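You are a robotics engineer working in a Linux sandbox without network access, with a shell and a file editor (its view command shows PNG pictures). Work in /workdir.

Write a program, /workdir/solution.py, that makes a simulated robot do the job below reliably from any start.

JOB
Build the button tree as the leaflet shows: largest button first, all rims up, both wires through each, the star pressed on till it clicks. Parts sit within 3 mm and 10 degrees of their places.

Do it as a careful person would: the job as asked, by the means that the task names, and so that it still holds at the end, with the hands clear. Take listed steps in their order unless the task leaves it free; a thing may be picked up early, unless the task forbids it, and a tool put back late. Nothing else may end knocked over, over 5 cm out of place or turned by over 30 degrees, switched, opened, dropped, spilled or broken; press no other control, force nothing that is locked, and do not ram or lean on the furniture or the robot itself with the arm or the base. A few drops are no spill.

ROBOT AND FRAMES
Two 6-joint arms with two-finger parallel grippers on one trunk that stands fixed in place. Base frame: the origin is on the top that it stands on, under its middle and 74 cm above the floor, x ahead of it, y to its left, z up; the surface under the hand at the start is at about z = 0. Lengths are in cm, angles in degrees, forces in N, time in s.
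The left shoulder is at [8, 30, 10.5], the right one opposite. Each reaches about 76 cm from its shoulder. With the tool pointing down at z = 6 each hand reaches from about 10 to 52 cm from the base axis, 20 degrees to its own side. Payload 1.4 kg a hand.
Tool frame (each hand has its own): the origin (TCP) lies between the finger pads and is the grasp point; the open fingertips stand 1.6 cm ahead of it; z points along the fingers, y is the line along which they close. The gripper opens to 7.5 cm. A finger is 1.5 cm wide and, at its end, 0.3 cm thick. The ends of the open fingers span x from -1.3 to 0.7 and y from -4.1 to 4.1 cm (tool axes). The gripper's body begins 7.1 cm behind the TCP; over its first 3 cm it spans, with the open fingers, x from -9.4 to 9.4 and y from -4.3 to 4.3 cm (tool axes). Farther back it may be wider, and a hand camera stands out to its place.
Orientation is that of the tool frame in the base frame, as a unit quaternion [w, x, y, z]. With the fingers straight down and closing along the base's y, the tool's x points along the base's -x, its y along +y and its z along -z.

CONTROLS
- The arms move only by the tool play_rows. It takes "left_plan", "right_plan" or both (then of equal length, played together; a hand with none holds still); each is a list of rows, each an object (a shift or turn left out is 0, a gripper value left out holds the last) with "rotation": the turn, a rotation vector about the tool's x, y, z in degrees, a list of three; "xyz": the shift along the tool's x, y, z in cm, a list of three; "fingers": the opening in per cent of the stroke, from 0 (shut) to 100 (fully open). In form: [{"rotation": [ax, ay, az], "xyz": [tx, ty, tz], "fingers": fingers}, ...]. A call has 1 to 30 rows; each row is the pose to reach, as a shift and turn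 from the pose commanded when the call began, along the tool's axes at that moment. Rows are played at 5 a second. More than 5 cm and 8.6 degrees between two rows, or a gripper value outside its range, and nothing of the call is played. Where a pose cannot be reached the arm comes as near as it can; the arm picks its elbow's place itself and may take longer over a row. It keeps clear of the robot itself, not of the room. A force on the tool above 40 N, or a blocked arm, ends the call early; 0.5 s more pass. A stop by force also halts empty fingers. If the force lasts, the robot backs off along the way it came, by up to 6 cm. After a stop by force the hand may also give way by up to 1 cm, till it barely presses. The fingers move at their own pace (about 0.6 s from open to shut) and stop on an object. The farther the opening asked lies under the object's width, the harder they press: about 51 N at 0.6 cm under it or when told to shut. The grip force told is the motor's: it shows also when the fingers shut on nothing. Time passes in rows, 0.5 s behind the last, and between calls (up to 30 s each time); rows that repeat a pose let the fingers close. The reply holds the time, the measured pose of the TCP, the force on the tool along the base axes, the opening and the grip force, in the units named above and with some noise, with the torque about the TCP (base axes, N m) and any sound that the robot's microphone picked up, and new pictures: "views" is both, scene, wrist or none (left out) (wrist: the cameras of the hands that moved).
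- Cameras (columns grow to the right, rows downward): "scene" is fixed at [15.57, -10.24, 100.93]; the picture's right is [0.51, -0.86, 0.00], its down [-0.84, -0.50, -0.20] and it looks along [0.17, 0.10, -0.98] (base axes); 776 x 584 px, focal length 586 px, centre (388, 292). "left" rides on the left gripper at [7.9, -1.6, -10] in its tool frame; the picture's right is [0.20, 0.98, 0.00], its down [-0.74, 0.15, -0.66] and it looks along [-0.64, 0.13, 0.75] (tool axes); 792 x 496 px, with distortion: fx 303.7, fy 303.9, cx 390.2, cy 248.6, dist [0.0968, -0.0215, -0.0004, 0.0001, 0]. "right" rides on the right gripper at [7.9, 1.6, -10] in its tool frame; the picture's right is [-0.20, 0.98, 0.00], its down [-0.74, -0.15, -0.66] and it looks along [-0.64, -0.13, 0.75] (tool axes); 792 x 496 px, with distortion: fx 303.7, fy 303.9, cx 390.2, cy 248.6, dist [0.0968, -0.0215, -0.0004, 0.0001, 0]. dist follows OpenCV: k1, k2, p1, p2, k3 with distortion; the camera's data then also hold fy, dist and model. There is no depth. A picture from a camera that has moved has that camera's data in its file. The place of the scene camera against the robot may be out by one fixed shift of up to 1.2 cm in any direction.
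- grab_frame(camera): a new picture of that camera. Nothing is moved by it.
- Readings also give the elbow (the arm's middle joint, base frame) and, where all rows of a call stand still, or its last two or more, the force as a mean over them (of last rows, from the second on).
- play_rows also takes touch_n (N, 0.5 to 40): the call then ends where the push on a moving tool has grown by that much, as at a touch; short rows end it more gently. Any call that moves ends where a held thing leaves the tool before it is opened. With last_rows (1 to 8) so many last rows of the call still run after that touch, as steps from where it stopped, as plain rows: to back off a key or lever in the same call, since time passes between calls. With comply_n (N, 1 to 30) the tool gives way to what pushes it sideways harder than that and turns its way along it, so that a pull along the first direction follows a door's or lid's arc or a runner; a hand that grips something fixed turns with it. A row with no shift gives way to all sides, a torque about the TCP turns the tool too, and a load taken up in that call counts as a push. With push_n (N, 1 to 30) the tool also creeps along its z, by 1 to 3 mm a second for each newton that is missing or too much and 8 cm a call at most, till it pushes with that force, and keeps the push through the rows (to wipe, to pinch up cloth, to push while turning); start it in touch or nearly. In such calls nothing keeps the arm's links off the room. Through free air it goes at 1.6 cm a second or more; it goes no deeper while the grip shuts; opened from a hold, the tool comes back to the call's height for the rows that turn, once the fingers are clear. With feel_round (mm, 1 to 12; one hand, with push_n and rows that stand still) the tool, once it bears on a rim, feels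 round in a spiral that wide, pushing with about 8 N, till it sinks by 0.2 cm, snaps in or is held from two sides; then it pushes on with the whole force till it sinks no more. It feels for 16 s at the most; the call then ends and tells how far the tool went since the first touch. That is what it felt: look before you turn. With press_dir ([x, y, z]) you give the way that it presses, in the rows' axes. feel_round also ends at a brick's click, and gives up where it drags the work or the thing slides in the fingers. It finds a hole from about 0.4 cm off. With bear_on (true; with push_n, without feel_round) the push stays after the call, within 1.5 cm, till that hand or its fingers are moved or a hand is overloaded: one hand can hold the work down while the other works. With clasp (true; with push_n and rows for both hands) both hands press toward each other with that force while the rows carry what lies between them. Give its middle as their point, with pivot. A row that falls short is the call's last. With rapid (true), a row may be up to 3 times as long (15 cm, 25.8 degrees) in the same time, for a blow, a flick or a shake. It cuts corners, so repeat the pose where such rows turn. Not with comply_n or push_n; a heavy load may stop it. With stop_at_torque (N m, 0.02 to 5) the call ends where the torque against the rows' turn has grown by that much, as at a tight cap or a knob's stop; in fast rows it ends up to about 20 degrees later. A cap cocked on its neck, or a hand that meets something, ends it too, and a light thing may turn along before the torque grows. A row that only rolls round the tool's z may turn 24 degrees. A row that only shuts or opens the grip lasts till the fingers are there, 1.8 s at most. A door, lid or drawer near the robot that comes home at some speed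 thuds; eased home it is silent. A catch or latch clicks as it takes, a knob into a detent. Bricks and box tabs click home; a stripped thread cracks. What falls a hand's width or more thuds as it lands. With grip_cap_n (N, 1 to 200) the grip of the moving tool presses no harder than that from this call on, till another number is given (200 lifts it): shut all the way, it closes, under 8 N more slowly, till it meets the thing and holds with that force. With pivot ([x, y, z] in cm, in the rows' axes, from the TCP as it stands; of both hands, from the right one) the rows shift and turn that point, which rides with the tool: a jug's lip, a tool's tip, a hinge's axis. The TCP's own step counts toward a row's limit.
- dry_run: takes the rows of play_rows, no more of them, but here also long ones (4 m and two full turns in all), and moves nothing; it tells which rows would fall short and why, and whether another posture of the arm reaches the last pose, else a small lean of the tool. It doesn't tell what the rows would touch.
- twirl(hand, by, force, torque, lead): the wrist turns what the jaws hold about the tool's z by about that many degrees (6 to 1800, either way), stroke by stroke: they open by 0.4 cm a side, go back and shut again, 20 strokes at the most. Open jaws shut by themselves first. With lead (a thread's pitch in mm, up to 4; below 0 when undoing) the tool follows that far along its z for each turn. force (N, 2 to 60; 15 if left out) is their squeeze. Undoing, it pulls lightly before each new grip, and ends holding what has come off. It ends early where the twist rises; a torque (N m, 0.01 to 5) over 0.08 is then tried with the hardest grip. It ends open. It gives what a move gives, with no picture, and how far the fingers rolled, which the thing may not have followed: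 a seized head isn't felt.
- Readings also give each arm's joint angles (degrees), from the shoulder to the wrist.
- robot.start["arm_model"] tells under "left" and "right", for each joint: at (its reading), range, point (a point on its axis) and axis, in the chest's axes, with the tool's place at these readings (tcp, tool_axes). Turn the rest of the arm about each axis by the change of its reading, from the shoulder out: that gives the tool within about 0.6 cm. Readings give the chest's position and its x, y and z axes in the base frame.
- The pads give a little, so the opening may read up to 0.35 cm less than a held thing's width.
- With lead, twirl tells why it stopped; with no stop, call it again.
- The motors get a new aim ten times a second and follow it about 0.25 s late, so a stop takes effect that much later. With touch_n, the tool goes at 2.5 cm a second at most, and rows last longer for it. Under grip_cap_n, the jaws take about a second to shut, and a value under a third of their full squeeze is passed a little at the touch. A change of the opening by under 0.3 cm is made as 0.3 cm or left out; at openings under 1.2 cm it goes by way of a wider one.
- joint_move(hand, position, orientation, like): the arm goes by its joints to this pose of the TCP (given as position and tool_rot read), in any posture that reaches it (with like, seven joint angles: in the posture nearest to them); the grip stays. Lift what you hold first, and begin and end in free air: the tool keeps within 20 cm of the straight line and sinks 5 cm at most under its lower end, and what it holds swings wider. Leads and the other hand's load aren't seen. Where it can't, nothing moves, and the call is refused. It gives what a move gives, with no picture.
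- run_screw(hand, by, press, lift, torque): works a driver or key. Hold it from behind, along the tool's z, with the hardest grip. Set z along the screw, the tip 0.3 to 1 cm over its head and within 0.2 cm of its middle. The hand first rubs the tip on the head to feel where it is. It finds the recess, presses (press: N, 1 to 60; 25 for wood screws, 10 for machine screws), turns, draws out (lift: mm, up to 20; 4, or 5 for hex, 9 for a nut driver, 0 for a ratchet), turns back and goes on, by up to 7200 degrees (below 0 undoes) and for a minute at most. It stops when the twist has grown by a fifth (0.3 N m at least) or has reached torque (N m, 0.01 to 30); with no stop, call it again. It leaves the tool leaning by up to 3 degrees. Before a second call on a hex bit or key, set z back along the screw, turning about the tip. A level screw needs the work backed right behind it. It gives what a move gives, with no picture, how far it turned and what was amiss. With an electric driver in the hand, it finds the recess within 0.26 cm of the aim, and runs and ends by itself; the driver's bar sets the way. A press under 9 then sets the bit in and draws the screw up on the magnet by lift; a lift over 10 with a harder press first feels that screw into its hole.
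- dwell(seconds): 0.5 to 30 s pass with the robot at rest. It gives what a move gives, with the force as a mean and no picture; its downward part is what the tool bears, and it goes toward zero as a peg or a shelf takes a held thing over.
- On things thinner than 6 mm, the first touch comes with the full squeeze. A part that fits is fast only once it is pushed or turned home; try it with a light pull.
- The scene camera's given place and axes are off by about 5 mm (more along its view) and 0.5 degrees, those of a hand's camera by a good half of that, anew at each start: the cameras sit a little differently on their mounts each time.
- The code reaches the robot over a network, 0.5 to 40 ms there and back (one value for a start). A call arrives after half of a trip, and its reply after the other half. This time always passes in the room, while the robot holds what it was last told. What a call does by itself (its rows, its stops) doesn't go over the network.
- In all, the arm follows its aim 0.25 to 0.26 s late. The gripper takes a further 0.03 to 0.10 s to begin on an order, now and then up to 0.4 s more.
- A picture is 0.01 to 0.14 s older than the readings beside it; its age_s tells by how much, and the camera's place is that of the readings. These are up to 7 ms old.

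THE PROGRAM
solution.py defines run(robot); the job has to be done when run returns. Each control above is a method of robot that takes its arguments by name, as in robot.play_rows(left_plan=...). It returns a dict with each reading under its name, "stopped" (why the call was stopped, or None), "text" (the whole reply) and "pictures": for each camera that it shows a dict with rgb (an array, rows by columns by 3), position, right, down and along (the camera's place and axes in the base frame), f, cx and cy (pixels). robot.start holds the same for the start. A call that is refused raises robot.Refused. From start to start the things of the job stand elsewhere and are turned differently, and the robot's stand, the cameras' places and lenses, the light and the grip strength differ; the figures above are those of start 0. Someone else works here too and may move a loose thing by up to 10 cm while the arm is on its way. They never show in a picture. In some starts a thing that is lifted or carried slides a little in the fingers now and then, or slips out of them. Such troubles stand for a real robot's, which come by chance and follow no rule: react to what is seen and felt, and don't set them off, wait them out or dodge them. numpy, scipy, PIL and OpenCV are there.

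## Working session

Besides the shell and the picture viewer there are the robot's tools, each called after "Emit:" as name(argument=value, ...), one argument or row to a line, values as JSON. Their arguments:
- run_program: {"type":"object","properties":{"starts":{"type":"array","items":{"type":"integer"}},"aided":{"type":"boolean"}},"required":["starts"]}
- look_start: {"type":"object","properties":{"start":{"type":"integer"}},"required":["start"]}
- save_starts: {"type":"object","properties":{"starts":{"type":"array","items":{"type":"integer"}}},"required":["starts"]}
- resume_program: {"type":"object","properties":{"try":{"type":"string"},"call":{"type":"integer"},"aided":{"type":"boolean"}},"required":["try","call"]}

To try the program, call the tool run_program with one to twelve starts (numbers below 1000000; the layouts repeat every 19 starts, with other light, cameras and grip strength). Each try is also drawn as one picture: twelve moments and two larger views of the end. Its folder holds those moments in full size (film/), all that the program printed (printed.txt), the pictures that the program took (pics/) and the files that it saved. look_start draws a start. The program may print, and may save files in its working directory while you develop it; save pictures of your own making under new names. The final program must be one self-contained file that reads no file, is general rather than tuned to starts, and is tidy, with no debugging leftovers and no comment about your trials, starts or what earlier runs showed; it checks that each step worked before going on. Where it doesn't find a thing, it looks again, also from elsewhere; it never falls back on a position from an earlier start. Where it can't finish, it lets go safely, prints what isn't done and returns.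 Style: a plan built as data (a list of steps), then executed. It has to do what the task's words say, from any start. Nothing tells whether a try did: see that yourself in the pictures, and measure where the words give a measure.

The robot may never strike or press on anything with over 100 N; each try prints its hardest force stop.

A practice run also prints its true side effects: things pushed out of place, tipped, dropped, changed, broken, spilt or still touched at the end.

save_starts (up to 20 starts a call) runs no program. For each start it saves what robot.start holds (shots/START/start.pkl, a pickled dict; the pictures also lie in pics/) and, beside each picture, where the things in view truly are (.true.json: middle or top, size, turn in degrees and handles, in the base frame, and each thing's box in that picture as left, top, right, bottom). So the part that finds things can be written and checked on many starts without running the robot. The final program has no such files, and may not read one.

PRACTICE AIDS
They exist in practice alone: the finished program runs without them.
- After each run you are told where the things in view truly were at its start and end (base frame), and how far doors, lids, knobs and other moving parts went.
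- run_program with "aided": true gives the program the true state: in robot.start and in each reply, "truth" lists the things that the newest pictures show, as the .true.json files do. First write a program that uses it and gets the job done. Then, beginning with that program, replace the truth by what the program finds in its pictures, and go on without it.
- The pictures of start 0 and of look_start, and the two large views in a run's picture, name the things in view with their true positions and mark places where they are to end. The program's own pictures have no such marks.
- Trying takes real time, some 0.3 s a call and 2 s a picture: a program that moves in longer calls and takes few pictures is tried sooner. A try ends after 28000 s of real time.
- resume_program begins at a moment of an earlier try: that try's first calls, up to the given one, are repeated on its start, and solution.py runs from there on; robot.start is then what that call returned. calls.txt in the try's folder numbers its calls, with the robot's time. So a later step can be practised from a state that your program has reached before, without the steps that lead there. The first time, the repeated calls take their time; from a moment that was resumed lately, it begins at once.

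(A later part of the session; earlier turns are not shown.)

```bash
cd /workdir/dev; sed -n 420,700p p4.py
```

```text
        arm.way_out = place(arm.pose)
        arm.move_to(shift(Z * 1.5) @ tool, within=0.1)
        arm.move(place(tool) - place(arm.pose), speed=2, trim=(1, 1, 0.3), within=0.1)
        arm.load, part.pose, part.distance = None, goal, np.inf
        arm.grip(opening(part, arm.hold))
        arm.leave()

    def hand_over(self, giver):
        """Passes the held part to the other hand, which takes it from above."""
        part, taker = giver.load, self.other(giver)
        giving, hold = self.meeting(giver)
        self.park(taker)
        self.go(giver, giving)
        if not self.feel_load(giver, giver.look()):
            raise Trouble(f"the {part.name} has shifted in the fingers")
        tool = part.pose @ inv(hold)
        self.go(taker, inverse(taker.base, tool @ shift(-Z * (HOVER + 1))), opening(part, hold))
        view = taker.look()
        self.locate(view, part, 16)
        if angle_between(part.pose, tool @ hold) > 7:
            return  # it sits askew, which calls for another meeting
        self.close_in(taker, part, part.pose @ inv(hold), -tool[:3, 2], view.play)
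        self.shut_on(taker, part, hold)
        giver.load, giver.way_out, taker.way_out = None, place(giver.pose @ shift(-Z * (HOVER + 1))), None
        part.reliefs = part.reliefs[::-1]
        giver.grip(opening(part, giver.hold))
        giver.leave()

    def fetch(self, part):
        """Gets the part into a hand, in a hold with which it can be threaded."""
        for _ in range(10):
            self.pin_stand()
            arm = self.holder()
            if arm is None:
                self.take(part)
            elif not self.inspect(arm):
                part.fall()
                self.put_aside(arm, 0.5)
            elif part.passable(arm.hold):
                self.hand_over(arm)
            elif self.onward_effort(arm, part, arm.hold[None])[0] == np.inf:
                self.put_aside(arm)
            else:
                return
        raise Trouble(f"no hand gets a good hold on the {part.name}")

    def find_stand(self, view, reaches, around=()):
        """Makes sure that the stand shows where it is expected, and brings its place up to date."""
        view.lenience = LENIENCE
        if share(fit([view], {self.stand: [0.5, 0.5, 0, 0, 0, 0]}, around, reaches, 0.2)) < 0.4:
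            raise self.stand.lost()

    def approach(self, part):
        """Sets the free hand to watch, and brings the held part over the wires."""
        arm = self.holder()
        watcher, seat = self.other(arm), self.seats()[self.tree_effort(arm, part, arm.hold[None]).argmin()]
        column = self.column(seat @ inv(arm.hold))
        post = self.watch_post(arm, column)
        self.go(watcher, post, STROKE)
        self.find_stand(watcher.look(), (16, 8, 4, 2), arm.things())
        self.go(arm, inverse(arm.base, column[2]))
        self.go(watcher, post, STROKE)
        arm.way_out = place(column[2])
        arm.move_to(shift(Z * 2) @ column[1], within=0.1)

    def measure(self, arm, earlier=()):
        """The held part's way to the wires' ends as a shift and a turn, and both hands' views that tell it."""
        part, stand, hands = arm.load, self.stand, arm.things()
        own, side = views = arm.look(), self.other(arm).look()
        for view, before in zip(views, earlier):
            view.play = before.play
        if not self.feel_load(arm, own, [stand]):
            raise Trouble(f"the {part.name} has shifted in the fingers")
        reaches = (6, 3) if earlier else (16, 8, 4)
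        self.find_stand(side, reaches, [part, *hands])
        fit([own], {stand: np.zeros(6)}, [part], (12, 6, 3), 0.3)
        part.pose = own.tool @ arm.hold
        tally = fit(views, {part: part.held_doubt, stand: [0.3, 0.3, 0, 0, 0, 2]}, hands, reaches + (2,), 0.2)
        self.debug = own, side, tally
        if share(tally.sum(0)).min() < 0.4:
            raise Trouble(f"the {part.name} and the wires do not show clearly")
        arm.hold = inv(own.tool) @ part.pose
        goal = min(self.seats(), key=lambda seat: angle_between(seat, part.pose))
        return stand.centre + Z * WIRE_TOP - place(part.pose), rotvec(goal @ inv(part.pose)), views

    def shift_load(self, arm, step, spin=np.zeros(3), **how):
        arm.move(step, spin, place(arm.pose @ arm.hold), **how)

    def line_up(self, arm, guess, views):
        """Steers the holes to just over the wires' ends; returns the way that is left and the last views."""
        for tries in range(12):
            way, spin, views = self.measure(arm, views)
            self.trace(arm, way, spin)
            way = way + guess * unit((self.stand.centre - place(views[0].pose)) * [1, 1, 0])
            gap, aside, askew = -way[2], length(way[:2]), length(spin)
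            if gap < 0.6 and (askew > 4 + tries / 3 or aside > 0.4 or gap < 0.05):
                self.shift_load(arm, Z * (1.1 - gap), within=1)
            elif gap < 0.5 and aside < 0.06 + tries / 200:
                return way, views
            else:
                height = 0.9 if gap > 1.4 or askew > 4 + tries / 3 else 0.3 if gap > 0.5 else max(gap - 0.05, 0.2)
                self.shift_load(arm, way + Z * height, spin * (gap > 0.6 and askew > 1.5), speed=1.5, trim=(1, 1, 0.5), within=0.03)
        raise Trouble(f"the {arm.load.name} does not come to rest over the wires")

    def thread(self, part):
        """Lines the part up and lowers it gently till the wires are in its holes; backs off where they are not."""
        arm, views = self.holder(), ()
        for guess in GUESSES:
            way, views = self.line_up(arm, guess, views)
            tips, unloaded = place(arm.pose @ arm.hold) + way, arm.force[2]
            for _ in range(6):
                way = tips - place(arm.pose @ arm.hold)
                self.shift_load(arm, np.r_[way[:2], -0.22], trim=(1, 1, 0), within=0.1)
                self.trace(arm)
                if arm.force[2] > max(unloaded, 0) + 4.5 or (arm.pose @ arm.hold)[2, 3] < tips[2] - 0.45:
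                    break
            way, spin, views = self.measure(arm, views)
            self.trace(arm, way, spin)
            if way[2] > 0.33 and length(way[:2]) < 0.3:
                self.sunk = way[2]
                return
            self.shift_load(arm, Z * (way[2] + 1), within=1)
        raise Trouble(f"the {part.name} does not go onto the wires")

    def lower(self, part):
        """Slides the threaded part straight down to just over its seat."""
        arm = self.holder()
        start, depth = place(arm.pose @ arm.hold), WIRE_TOP - self.sunk - self.stand.top - 0.12
        for down in np.linspace(0, depth, int(depth / 1.2) + 2)[1:]:
            self.shift_load(arm, start - Z * down - place(arm.pose @ arm.hold), speed=2, trim=(1, 1, 0), within=0.06)
        self.trace(arm)

    def press(self, part):
        """Presses the star down, harder and harder, till it clicks."""
        arm = self.holder()
        point, aim = place(arm.pose @ arm.hold), arm.aim
        for _ in range(30):
            if self.clicked() or arm.force[2] > 33:
                break
            arm.push(-2.5 * Z, point)
            arm.settle(arm.hold, point, (1, 1, 0), 0.06)
            self.trace(arm)
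        arm.play(sweep(arm.aim, aim, 1.0))
        if not self.clicked():
            raise Trouble("the star does not click")

    def clicked(self):
        return any("snap" in sound or "click" in sound for arm in self.arms for sound in arm.heard)

    def let_go(self, part):
        """Opens the fingers round a part on the tree and lifts the hand clear."""
        arm = self.holder()
        arm.load, part.pose = None, self.seats()[0]
        arm.grip(opening(part, arm.hold))
        arm.leave()

    def is_seated(self, part, views):
        """Whether the part shows on its seat."""
        seat = self.seats()[0]
        twin, hands = part.at(seat), [thing for arm in self.arms for thing in arm.things()]
        for view in views:
            fit([view], {self.stand: np.zeros(6)}, [twin, *hands], (16, 8, 4, 2), 0.3)
        tally = fit(views, {twin: [0.05, 0.05, 0.15, 1, 1, 0], self.stand: [0.2, 0.2, 0, 0, 0, 0]}, hands, (4, 3, 2), 0.2)
        self.debug = views, twin, tally
        shows = share(tally.sum(0)).min() > 0.45 and abs(twin.pose[2, 3] - seat[2, 3]) < 0.25
        return shows and (self.clicked() or isinstance(part, Button))

    def find_perched(self, part, views):
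        """Looks for a part that has stuck on the wires."""
        best, doubt = 0.55, [0.6, 0.6, 1, 20, 20, 20 * isinstance(part, Star)]
        leans = [np.eye(4), *turn(Z, range(0, 360, 90)) @ shift(X * 0.6) @ turn(Y, 25)]
        for height, lean in product(np.arange(WIRE_TOP - 0.4, self.stand.top, -1.5), leans):
            twin = part.at(shift(Z * height) @ self.stand.pose @ lean)
            score = share(fit(views, {twin: doubt}, [self.stand], (14, 8, 4, 2))).min()
            if score > best and twin.centre[2] > self.stand.top + 0.3:
                best, part.pose = score, twin.pose

    def check(self, part):
        if not self.is_seated(part, [arm.look() for arm in self.arms]):
            part.fall()
            raise part.lost("is not on its seat")
        self.count(part)

    def count(self, part):
        self.loose.remove(part)
        self.failed = []
        self.stand.stack(part)
        self.stand_views = self.stand_views[:4]

    def recover(self):
        """After a failed step: finds out what the hands still hold, and gets them out of tight places."""
        for arm in self.arms:
            part = arm.load
            if part:
                part.pose = arm.pose @ arm.hold
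                off = place(part.pose) - Z * WIRE_TOP - (self.stand.lost_at if self.stand.pose is None else self.stand.centre)
                threaded = length(off[:2]) < 0.5 and off[2] < -0.4 and (self.clicked() or isinstance(part, Button))
                if threaded or not arm.holds():
                    arm.load = None
                    part.fall()
                    part.lost()
                    arm.grip(opening(part, arm.hold))
            arm.leave()
        part = self.loose[0] if self.loose else None
        if part in self.lying() and part.pose is None and part.lost_at is not None and part.lost_at[2] > REEL_TOP:
            self.pin_stand()
            if length((part.lost_at - self.stand.centre)[:2]) < 6:
                self.look_on_tree(part)

    def look_on_tree(self, part):
        """Looks whether a part that was let go over the tree is on its seat, or has stuck above it."""
        views = [view for arm in self.arms * 2 if (view := self.view_of(arm, self.stand.centre, (), self.stand.height + 4))]
        self.clear()
        if self.is_seated(part, views):
            self.count(part)
        else:
            self.find_perched(part, views)

    def give_up(self):
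        """Puts down what is held and moves the hands clear, as far as that can be done."""
        for action in (self.recover, lambda: self.holder() and self.put_aside(self.holder(), 0.3), self.clear):
            with suppress(Trouble, self.robot.Refused):
                action()

    def clear(self):
        for arm in self.arms:
            self.park(arm)

    def trace(self, *a):
        pass


Step = namedtuple("Step", "title part actions")
TRIES = 10


def make_plan(builder):
    *buttons, star = builder.loose
    onto_wires = [builder.fetch, builder.approach, builder.thread, builder.lower]
    release = [builder.let_go, builder.check]
    return ([Step("look over the table", None, [builder.survey])]
            + [Step(f"thread the {button.name}", button, onto_wires + release) for button in buttons]
            + [Step("press the star on", star, onto_wires + [builder.press] + release),
               Step("move the hands clear", None, [builder.clear])])


def carry_out(builder, step):
    """Runs a step's actions in order, and starts them again after a trouble; returns whether the step is done."""
    for attempt in range(TRIES):
        try:
            if attempt:
                builder.recover()
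            if step.part is None or step.part in builder.loose:
                for action in step.actions:
                    action(*filter(None, [step.part]))
            return True
        except (Trouble, builder.robot.Refused) as trouble:
            print(f"{step.title}: {trouble}")
    return False


def run(robot):
    builder = Builder(robot)
    plan = make_plan(builder)
    for number, step in enumerate(plan):
        if not carry_out(builder, step):
            builder.give_up()
            print("Not done: " + "; ".join(step.title for step in plan[number:]))
            return
    print("The button tree is built.")
```

```bash
cd /workdir/dev; cat p1.py p3.py
```

```text
"""Builds the button tree: seven buttons, largest first, then the star.

Each arm first learns its joint offsets by looking at the stand.  A part is
then found in the hand's camera, taken from the table and steered onto the
wires while both hands' cameras watch it from two sides.
Lengths are in cm, angles in degrees, poses are 4 x 4 matrices.
"""
import copy
from collections import namedtuple
from contextlib import suppress
from itertools import product

import cv2
import numpy as np
from scipy.ndimage import gaussian_filter1d
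from scipy.spatial import ConvexHull
from scipy.spatial.transform import Rotation

# ---------------------------------------------------------------- geometry

X, Y, Z = np.eye(3)
RNG = np.random.default_rng(0)
inv = np.linalg.inv


def length(v):
    return np.linalg.norm(v, axis=-1)


def unit(v):
    return v / np.maximum(length(v), 1e-9)[..., None]


def wrap(angle, period=360):
    return (angle + period / 2) % period - period / 2


def bearing(v):
    return np.degrees(np.arctan2(v[..., 1], v[..., 0]))


def shift(v):
    """The pose(s) that shift by the vector(s) v."""
    v = np.asarray(v, float)
    pose = np.tile(np.eye(4), v.shape[:-1] + (1, 1))
    pose[..., :3, 3] = v
    return pose


def turn(axis, angle=1.0):
    """The pose(s) that turn by the rotation vector(s) axis * angle."""
    v = np.radians(np.asarray(angle, float)[..., None] * axis)
    pose = shift(np.zeros(v.shape))
    pose[..., :3, :3] = Rotation.from_rotvec(v.reshape(-1, 3)).as_matrix().reshape(v.shape + (3,))
    return pose


def rotvec(pose):
    flat = Rotation.from_matrix(pose[..., :3, :3].reshape(-1, 3, 3)).as_rotvec(degrees=True)
    return flat.reshape(pose.shape[:-2] + (3,))


def angle_between(a, b):
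    return length(rotvec(a @ inv(b)))


def place(pose):
    return pose[..., :3, 3]


def apply(pose, points):
    return points @ np.swapaxes(pose[..., :3, :3], -1, -2) + place(pose)[..., None, :]


def nudge(pose, step, spin=np.zeros(3)):
    """The pose shifted and turned about its own origin, both along the base axes."""
    return shift(place(pose) + step) @ turn(spin) @ shift(-place(pose)) @ pose


def hand(yaw, tilt):
    """Tool orientation with the fingers leaning by tilt from straight down toward yaw."""
    return turn(Z, yaw) @ turn(Y, 180 - np.asarray(tilt, float))


# -------------------------------------------------------------- kinematics

BASES = {"left": np.array([6.0, 30, 0]), "right": np.array([6.0, -30, 0])}
AXES = np.array([Z, Y, Y, Y, Z, X])
LINKS = np.array([[2, 0, 10.5], [0, 0, 26.4], [24.5, 0, 6], [7.4, 0, 0], [0, 0, 0], [16.63, 0, -4.4]])
LOW = np.array([-140, -88, -66, -88, -84, -118])
HIGH = np.array([140, 118, 85, 88, 84, 118])
STROKE = 7.5


def frames(base, q):
    """The frames of the six joints and of the tool, for joint angles q."""
    pose, chain = shift(base), []
    for k in range(6):
        pose = pose @ turn(AXES[k], q[..., k])
        chain.append(pose)
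        pose = pose @ shift(LINKS[k])
    return np.stack(chain + [pose @ turn(Y, 90)], -3)


def forward(base, q):
    return frames(base, q)[..., 6, :, :]


def inverse(base, pose):
    """Joint angles for the tool pose(s); out of reach, the elbow is beyond its limit."""
    wrist = shift(-base) @ pose @ turn(Y, -90) @ shift(-LINKS[5])
    swing = bearing(place(wrist))
    m = turn(Z, -swing) @ wrist
    pitch = np.arctan2(-m[..., 2, 0], m[..., 0, 0])
    side_bend = np.arcsin(np.clip(m[..., 1, 0], -1, 1))
    roll = np.arctan2(-m[..., 1, 2], m[..., 1, 1])
    r = m[..., 0, 3] - LINKS[0, 0] - LINKS[3, 0] * np.cos(pitch)
    z = m[..., 2, 3] - LINKS[0, 2] + LINKS[3, 0] * np.sin(pitch)
    upper, fore = length(LINKS[1:3])
    bend = np.arccos(np.clip((r * r + z * z - upper ** 2 - fore ** 2) / (2 * upper * fore), -1, 1))
    shoulder = np.arctan2(r, z) - np.arctan2(fore * np.sin(bend), upper + fore * np.cos(bend))
    elbow = bend - np.arctan2(LINKS[2, 0], LINKS[2, 2])
    rest = np.degrees([shoulder, elbow, pitch - shoulder - elbow, side_bend, roll])
    return np.stack([swing, *rest], -1)


def twists(base, q, point):
    """How a point on the hand shifts (cm) and turns (radians) per radian of each joint: 6 x 6."""
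    chain = frames(base, q)[:6]
    axes = np.einsum("kij,kj->ki", chain[:, :3, :3], AXES)
    return np.c_[np.cross(axes, point - place(chain)), axes].T


# ------------------------------------------------------------------ motion

# Balls that cover an arm, as (frame, x, y, z, radius); frame 6 is the tool.
ARM_BALLS = np.array(
    [(1, 0, y, 0, 4.3) for y in (-2.2, 2.2)] + [(1, 0, 0, z, 4.2) for z in (5, 10, 15, 20)] + [(2, 0, 0, 0, 5.5)]
    + [(2, x, 0, 6, 4.3) for x in (6, 12, 18, 24.5)] + [(3, 7.4, 0, z, 3.8) for z in (0, 4.5)]
    + [(6, -4.4, 0, -12.5, 3.5)] + [(6, x, y, -8.2, 2.2) for x in (-7.4, -4.2, -0.8) for y in (-2.4, 2.4)])
FINGER_BALLS = np.array(
    [(0.35, 0.15, 1.4, 0.22), (-0.45, 0.15, 1.4, 0.22), (0.35, 0.25, 0, 0.3), (-1.5, 0.25, 0, 0.3), (0.4, 0.5, -2, 0.5),
     (-3.1, 0.5, -2, 0.5), (0.4, 0.8, -4, 0.8), (-5, 0.8, -4, 0.8), (-2.3, 0.8, -4, 0.8)]
    + [(x, 1.1, -6.2, 1.1) for x in (0.4, -2.3, -5, -8)] + [(x, 2.6, -6.8, 1.2) for x in (0.2, -3.5, -7.5)])
# Upright cylinders, as (x, y, radius, top), round the trunk, which leans back.
TRUNK = [(0, 0, 5.3, 8), (-2, 0, 4.5, 100), (-9, 0, 5, 100), (-20, 0, 10, 100)]
FOOT_BOX = np.array([4, 11, 6])  # half sizes of the box round an arm's foot and its plate
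# Kinds of ways to try; each corner is given by how far along it lies and how widely it is scattered.
DETOURS = [[], [(0.5, 12)], [(0.5, 25)], [(0.3, 20), (0.7, 20)], [(0.05, 10), (0.5, 20), (0.95, 10)], [(0.3, 35), (0.7, 35)]]
JOINT_STIFFNESS = np.array([8000, 8000, 8000, 1050, 1050, 1050])  # N cm per radian


def gap(a, b):
    """The least distance between two sets of balls."""
    squares = (a[0] ** 2).sum(-1)[..., None] + (b[0] ** 2).sum(-1)[..., None, :] - 2 * a[0] @ np.swapaxes(b[0], -1, -2)
    return (np.sqrt(np.abs(squares)) - a[1][:, None] - b[1]).min((-1, -2))


def beyond(excess):
    """The distance from a shape, given how far a point lies outside it along each of its axes."""
    return length(np.maximum(excess, 0)) + np.minimum(excess.max(-1), 0)


def off_posts(points, posts):
    return [beyond(np.stack([length(points[..., :2] - [x, y]) - radius, points[..., 2] - top], -1)) for x, y, radius, top in posts]


def off_body(points, margin=0.0):
    """Distances from the trunk, and from the feet grown by margin."""
    return off_posts(points, TRUNK) + [beyond(np.abs(points - base) - FOOT_BOX) - margin for base in BASES.values()]


def folded_gap(middles, radii, link):
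    """The least distance between an arm's hand and its own upper links."""
    return gap(*((middles[..., group, :], radii[group]) for group in (link == 6, link <= 2)))


def read_pose(reply, side):
    pose = shift(reply[side + "_position"])
    pose[:3, :3] = Rotation.from_quat(np.roll(reply[side + "_tool_rot"], -1)).as_matrix()
    return pose


def sweep(a, b, step=3.0):
    """Joint angles along the straight way from a to b."""
    return np.linspace(a, b, int(np.abs(b - a).max() / step) + 2)


class Arm:
    """One arm.  Its true joint angles are the angles read plus offsets that have to be learnt."""

    def __init__(self, robot, side):
        self.robot, self.side, self.reply = robot, side, robot.start
        self.told_base = BASES[side]
        self.aim = self.first = self.read
        self.set_errors(np.zeros(9))
        self.lens = Lens(robot.start["pictures"][side])
        self.told_mount = inv(read_pose(self.reply, side)) @ camera_pose(robot.start["pictures"][side])
        self.mount = self.told_mount
        self.load = self.hold = self.found = None  # the part in the fingers, its hold, and the pose it was taken from
        self.way_out = None  # where the tool has to go first when it is close to things
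        self.heard = []
        outward = np.sign(BASES[side][1]) * 15
        self.rest = inverse(np.zeros(3), turn(Z, outward) @ shift([22, 0, 21]) @ hand(0, 28))

    def set_errors(self, errors):
        """Takes six joint offsets and a shift; the offsets leave the tool's place at the start as it was read."""
        self.errors, self.offsets = errors, errors[:6]
        told, true = place(forward(self.told_base, np.array([self.first, self.first + self.offsets])))
        self.base = self.told_base + told - true + errors[6:]
        self.base_shifts = np.c_[-np.radians(twists(self.told_base, self.first + self.offsets, true)[:3]), np.eye(3)]

    @property
    def read(self):
        return inverse(self.told_base, read_pose(self.reply, self.side))

    @property
    def q(self):
        return self.read + self.offsets

    @property
    def pose(self):
        return forward(self.base, self.q)

    @property
    def width(self):
        return self.reply[self.side + "_width"]

    @property
    def force(self):
        return np.array(self.reply[self.side + "_wrist_force"])

    def slack(self, q):
        """Degrees left to the nearest joint limit."""
        return np.minimum(q - self.offsets - LOW, HIGH - q + self.offsets).min(-1)

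    def balls(self, q, width=None, daring=0.0, as_read=False):
        """Middles, radii and frames of balls that cover arm and load; with daring, thinner fingers and no load."""
        side, half = self.told_mount[1, 3], np.asarray(self.width if width is None else width) / 2
        extra = [(6, 8.5, side, -10.8, 1.9), (6, 5.2, side, -11.2, 1.3), (6, 2, side / 2, -11.8, 1.3)]
        if self.load and not daring:
            extra.append((6, *self.load.at(self.hold).centre, self.load.radius))
        fingers = [(6, x, sign * y, z, r - daring) for x, y, z, r in FINGER_BALLS for sign in (-1, 1)]
        table = np.vstack([fingers, ARM_BALLS, extra])
        link, sides = table[:, 0].astype(int), np.sign(table[:, 2]) * (np.arange(len(table)) < len(fingers))
        angles = q - self.offsets if as_read else inverse(self.told_base, forward(self.base, q))
        chain = frames(self.told_base, angles)[..., link, :, :]
        local = table[:, 1:4] + half[..., None, None] * np.outer(sides, Y)
        return np.einsum("...ij,...j->...i", chain[..., :3, :3], local) + place(chain), table[:, 4], link

    def guard_room(self, q, width):
        """How far the arm is from the robot's body as the robot itself reckons it: by the angles read."""
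        middles, radii, link = self.balls(q, width, 0.01, as_read=True)
        room = np.min(off_body(middles[..., link > 1, :]), 0) - radii[link > 1]
        return np.minimum(room.min(-1), folded_gap(middles, radii, link) - 0.3)

    def play(self, aims, width=None):
        """Commands a series of joint angles (as read), one a row."""
        for first in range(0, len(aims), 22):  # so that no call turns the tool by half a turn
            batch = aims[first:first + 22]
            steps = inv(forward(self.base, self.aim)) @ forward(self.base, np.array(batch))
            rows = [{"xyz": place(s).tolist(), "rotation": rotvec(s).tolist()} for s in steps]
            if width is not None:
                rows[0]["fingers"] = float(np.clip(100 * width / STROKE, 0, 100))
            self.reply = self.robot.play_rows(**{self.side + "_plan": rows})
            self.heard.append(str(self.reply.get("heard", "")))
            if self.reply["stopped"] or "out of reach" in self.reply["text"]:
                self.aim = self.read
                raise Trouble(f"the {self.side} arm was stopped: {self.reply['stopped'] or 'out of reach'}")
            self.aim = batch[-1]

    def travel(self, way, width=None):
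        """Runs through a list of true joint angles, gently at both ends."""
        corners = [self.aim] + [q - self.offsets for q in way]
        dense = np.vstack([sweep(a, b, 0.5) for a, b in zip(corners, corners[1:])])
        poses = forward(self.base, dense)
        steps = inv(poses[:-1]) @ poses[1:]
        effort = np.max([length(place(steps)) / 4, length(rotvec(steps)) / 7.5,
                         np.abs(np.diff(dense, axis=0)).max(1) / 9], 0)
        effort = np.r_[0, np.cumsum(effort + 1e-9)]
        pace = np.minimum(np.arange(1, effort[-1] + 5) / 3, 1)
        marks = np.cumsum(np.minimum(pace, pace[::-1]))
        marks *= effort[-1] / marks[-1]
        self.play(np.array([np.interp(marks, effort, joint) for joint in dense.T]).T, width)

    def move(self, step, spin=np.zeros(3), about=None, speed=4.0, trim=(1, 1, 1), within=0.04):
        """Shifts the tool on a straight line and turns it about a point, from where it truly is."""
        start, q = self.pose, self.q
        about = place(start) if about is None else about
        count = int(max(length(step) * 5 / speed, length(spin) / 3)) + 1
        shares = np.arange(1, count + 1) / count
        way = inverse(self.base, shift(about + np.outer(shares, step)) @ turn(spin, shares) @ shift(-about) @ start)
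        if self.slack(way).min() < min(0, self.slack(q)):
            raise Trouble(f"the {self.side} arm is at the end of its reach")
        self.play(self.aim + way - q)
        self.settle(inv(start) @ shift(about), about + step, trim, within)

    def settle(self, point, goal, trim, within):
        """Brings a point of the hand to its goal; the wrist, which sticks most, helps only in a cramped posture."""
        for _ in range(4):
            at = place(self.pose @ point)
            miss = (goal - at) * trim
            if length(miss) < within:
                break
            levers = twists(self.base, self.q, at)[:3]
            levers[:, 3:] *= np.linalg.svd(levers[:, :3])[1].min() < 8
            change = levers.T @ np.linalg.solve(levers @ levers.T + 2 * np.eye(3), np.clip(miss, -0.6, 0.6))
            self.play([self.aim + np.degrees(change)])

    def move_to(self, goal, **how):
        self.move(place(goal) - place(self.pose), rotvec(goal @ inv(self.pose)), **how)

    def push(self, force, point):
        """Adds to the force with which a point of the hand presses, by aiming each joint past its place."""
        bend = np.degrees(force @ twists(self.base, self.q, point)[:3] / JOINT_STIFFNESS)
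        self.play(sweep(self.aim, self.aim + bend, 1.0)[1:])

    def grip(self, width):
        self.play([self.aim], width)

    def leave(self):
        """Backs straight out of a tight place."""
        if self.way_out is not None:
            step, self.way_out = self.way_out - place(self.pose), None
            self.move(step, within=1)

    def holds(self):
        return self.load is not None and self.load.fills(self.hold, self.width)

    def look(self):
        return View(self.robot.grab_frame(camera=self.side)["pictures"][self.side], self)

    def things(self):
        return hand_things(self.pose, self.width)


class Bench:
    """The robot, what is known of the things on the table, and moves that keep clear of them."""

    def __init__(self, robot):
        self.robot = robot
        self.arms = [Arm(robot, side) for side in BASES]
        self.depth = 38.0
        self.stand = Stand()
        self.loose = [Button(*kind) for kind in BUTTONS.items()] + [Star()]

    def other(self, arm):
        return self.arms[arm is self.arms[0]]

    def lying(self):
        """The parts that are neither on the tree nor in a hand."""
        return [part for part in self.loose if all(arm.load is not part for arm in self.arms)]

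    def posts(self, without=()):
        """Upright cylinders round the things on the table; till the stand is found, it may be anywhere."""
        if self.stand.pose is None:
            return [(0, 0, 200, self.stand.height)]
        posts = [(*part.centre[:2], part.radius, part.centre[2] + min(part.centre[2], 2) + 0.4)
                 for part in self.lying() if part.pose is not None and part not in without] + [(*self.stand.centre[:2], 5, 0.8)]
        if self.stand not in without:
            posts += [(*self.stand.centre[:2], 2.9, self.stand.top), (*self.stand.centre[:2], 2, self.stand.height)]
        return posts

    def clearance(self, arm, q, width=None, others=None, without=(), daring=0.0):
        """How far the arm, at joint angles q, is from all that it must not touch; others are the other arm's balls."""
        middles, radii, link = arm.balls(q, width, daring)
        moving = middles[..., link > 1, :]
        x, y, z = np.moveaxis(moving, -1, 0)
        # The leaflet leans back, and the boxes stand, a little behind the farthest thing of the job.
        room = [z + 1, 58 - np.abs(y), 0.9 * (self.depth + 3.5 + z / 2 - x), np.maximum(self.depth + 5.5 - x, z - 8.3)]
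        room += off_body(moving, 0.8) + off_posts(moving, self.posts(without))
        others = [self.other(arm).balls(self.other(arm).q)] if others is None else others
        return np.min([(np.min(room, 0) - radii[link > 1]).min(-1), 2 * folded_gap(middles, radii, link) + 0.5,
                       1.5 * arm.guard_room(q, width) + 0.5] + [gap((middles, radii), theirs) for theirs in others], 0)

    def is_free(self, arm, corners, width, ends, wanted):
        """Whether a way keeps the wanted clearance, or as much of it as its two ends allow."""
        q = np.vstack([sweep(a, b) for a, b in zip(corners, corners[1:])])
        if arm.slack(q).min() < min(1.5, *arm.slack(q[[0, -1]])):
            return False
        needed = np.min([np.minimum(wanted, room - 0.3 + length(q - end) / 12) for end, room in ends], 0)
        return (self.clearance(arm, q, width) >= needed).all()

    def find_way(self, arm, goal, width=None):
        """Joint angles at the corners of a free way to the goal, or None."""
        start, other = arm.q, self.other(arm)
        if gap(arm.balls(goal, width), other.balls(other.q)) < 1:
            return None
        ends = [(q, self.clearance(arm, q, width)) for q in (start, goal)]
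        for wanted in (3.0, 1.8):
            for corners in DETOURS:
                ways = np.array([[start, goal]])
                for along, spread in corners:
                    q = start + along * (goal - start) + spread * RNG.normal(size=(150, 6))
                    q = q[(arm.slack(q) > 2) & (self.clearance(arm, q, width) > wanted)]
                    ways = np.insert(np.resize(ways, (len(q), *ways.shape[1:])), -1, q, 1) if len(ways) else ways
                for way in ways[np.argsort(length(np.diff(ways, axis=1)).sum(1))][:40]:
                    if self.is_free(arm, way, width, ends, wanted):
                        return list(way[1:])

    def go(self, arm, goal, width=None):
        """Moves an arm to true joint angles through free space; the other arm makes room if it has to."""
        arm.leave()
        if np.abs(arm.q - goal).max() < 2.5 and (width is None or abs(width - arm.width) < 0.3):
            return
        if width is not None and width > arm.width + 1.9:
            arm.grip(width)
        way = self.find_way(arm, goal, width)
        if way is None:
            other = self.other(arm)
            other.leave()
            other.travel(self.find_way(other, other.rest) or [other.q])
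            way = self.find_way(arm, goal, width)
        if way is None:
            raise Trouble(f"there is no free way for the {arm.side} arm")
        arm.travel(way, width)

    def viewpoints(self, arm, points, distances, heights, room, count=12000, **around):
        """Joint angles from which the hand's camera sees all the points; heights are angles above level."""
        middle = points.mean(0)
        toward = bearing(middle - arm.base) + RNG.uniform(-75, 75, count)
        height, distance = RNG.uniform(*heights, count), RNG.uniform(*distances, count)
        eye = place(shift(middle) @ turn(Z, toward) @ turn(Y, height) @ shift(-np.outer(distance, X)))
        tool = hand(toward + RNG.uniform(-35, 35, count), RNG.uniform(45, 85, count) - height)
        tool = tool @ turn(Z, RNG.uniform(-25, 25, count))
        tool = shift(eye - place(tool @ arm.mount)) @ tool
        q, local = inverse(arm.base, tool), apply(inv(tool), points)
        good = (arm.slack(q) > 6) & arm.lens.shows(arm.lens.pixels(apply(inv(arm.mount), local)), 30).all(1)
        q, local = q[good], local[good]
        q = q[in_sight(place(arm.mount), local, hand_things(np.eye(4), STROKE), 0.4).all(1)]
        return q[self.clearance(arm, q, STROKE, **around) > room]

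    def park(self, arm):
        self.go(arm, arm.rest)
```

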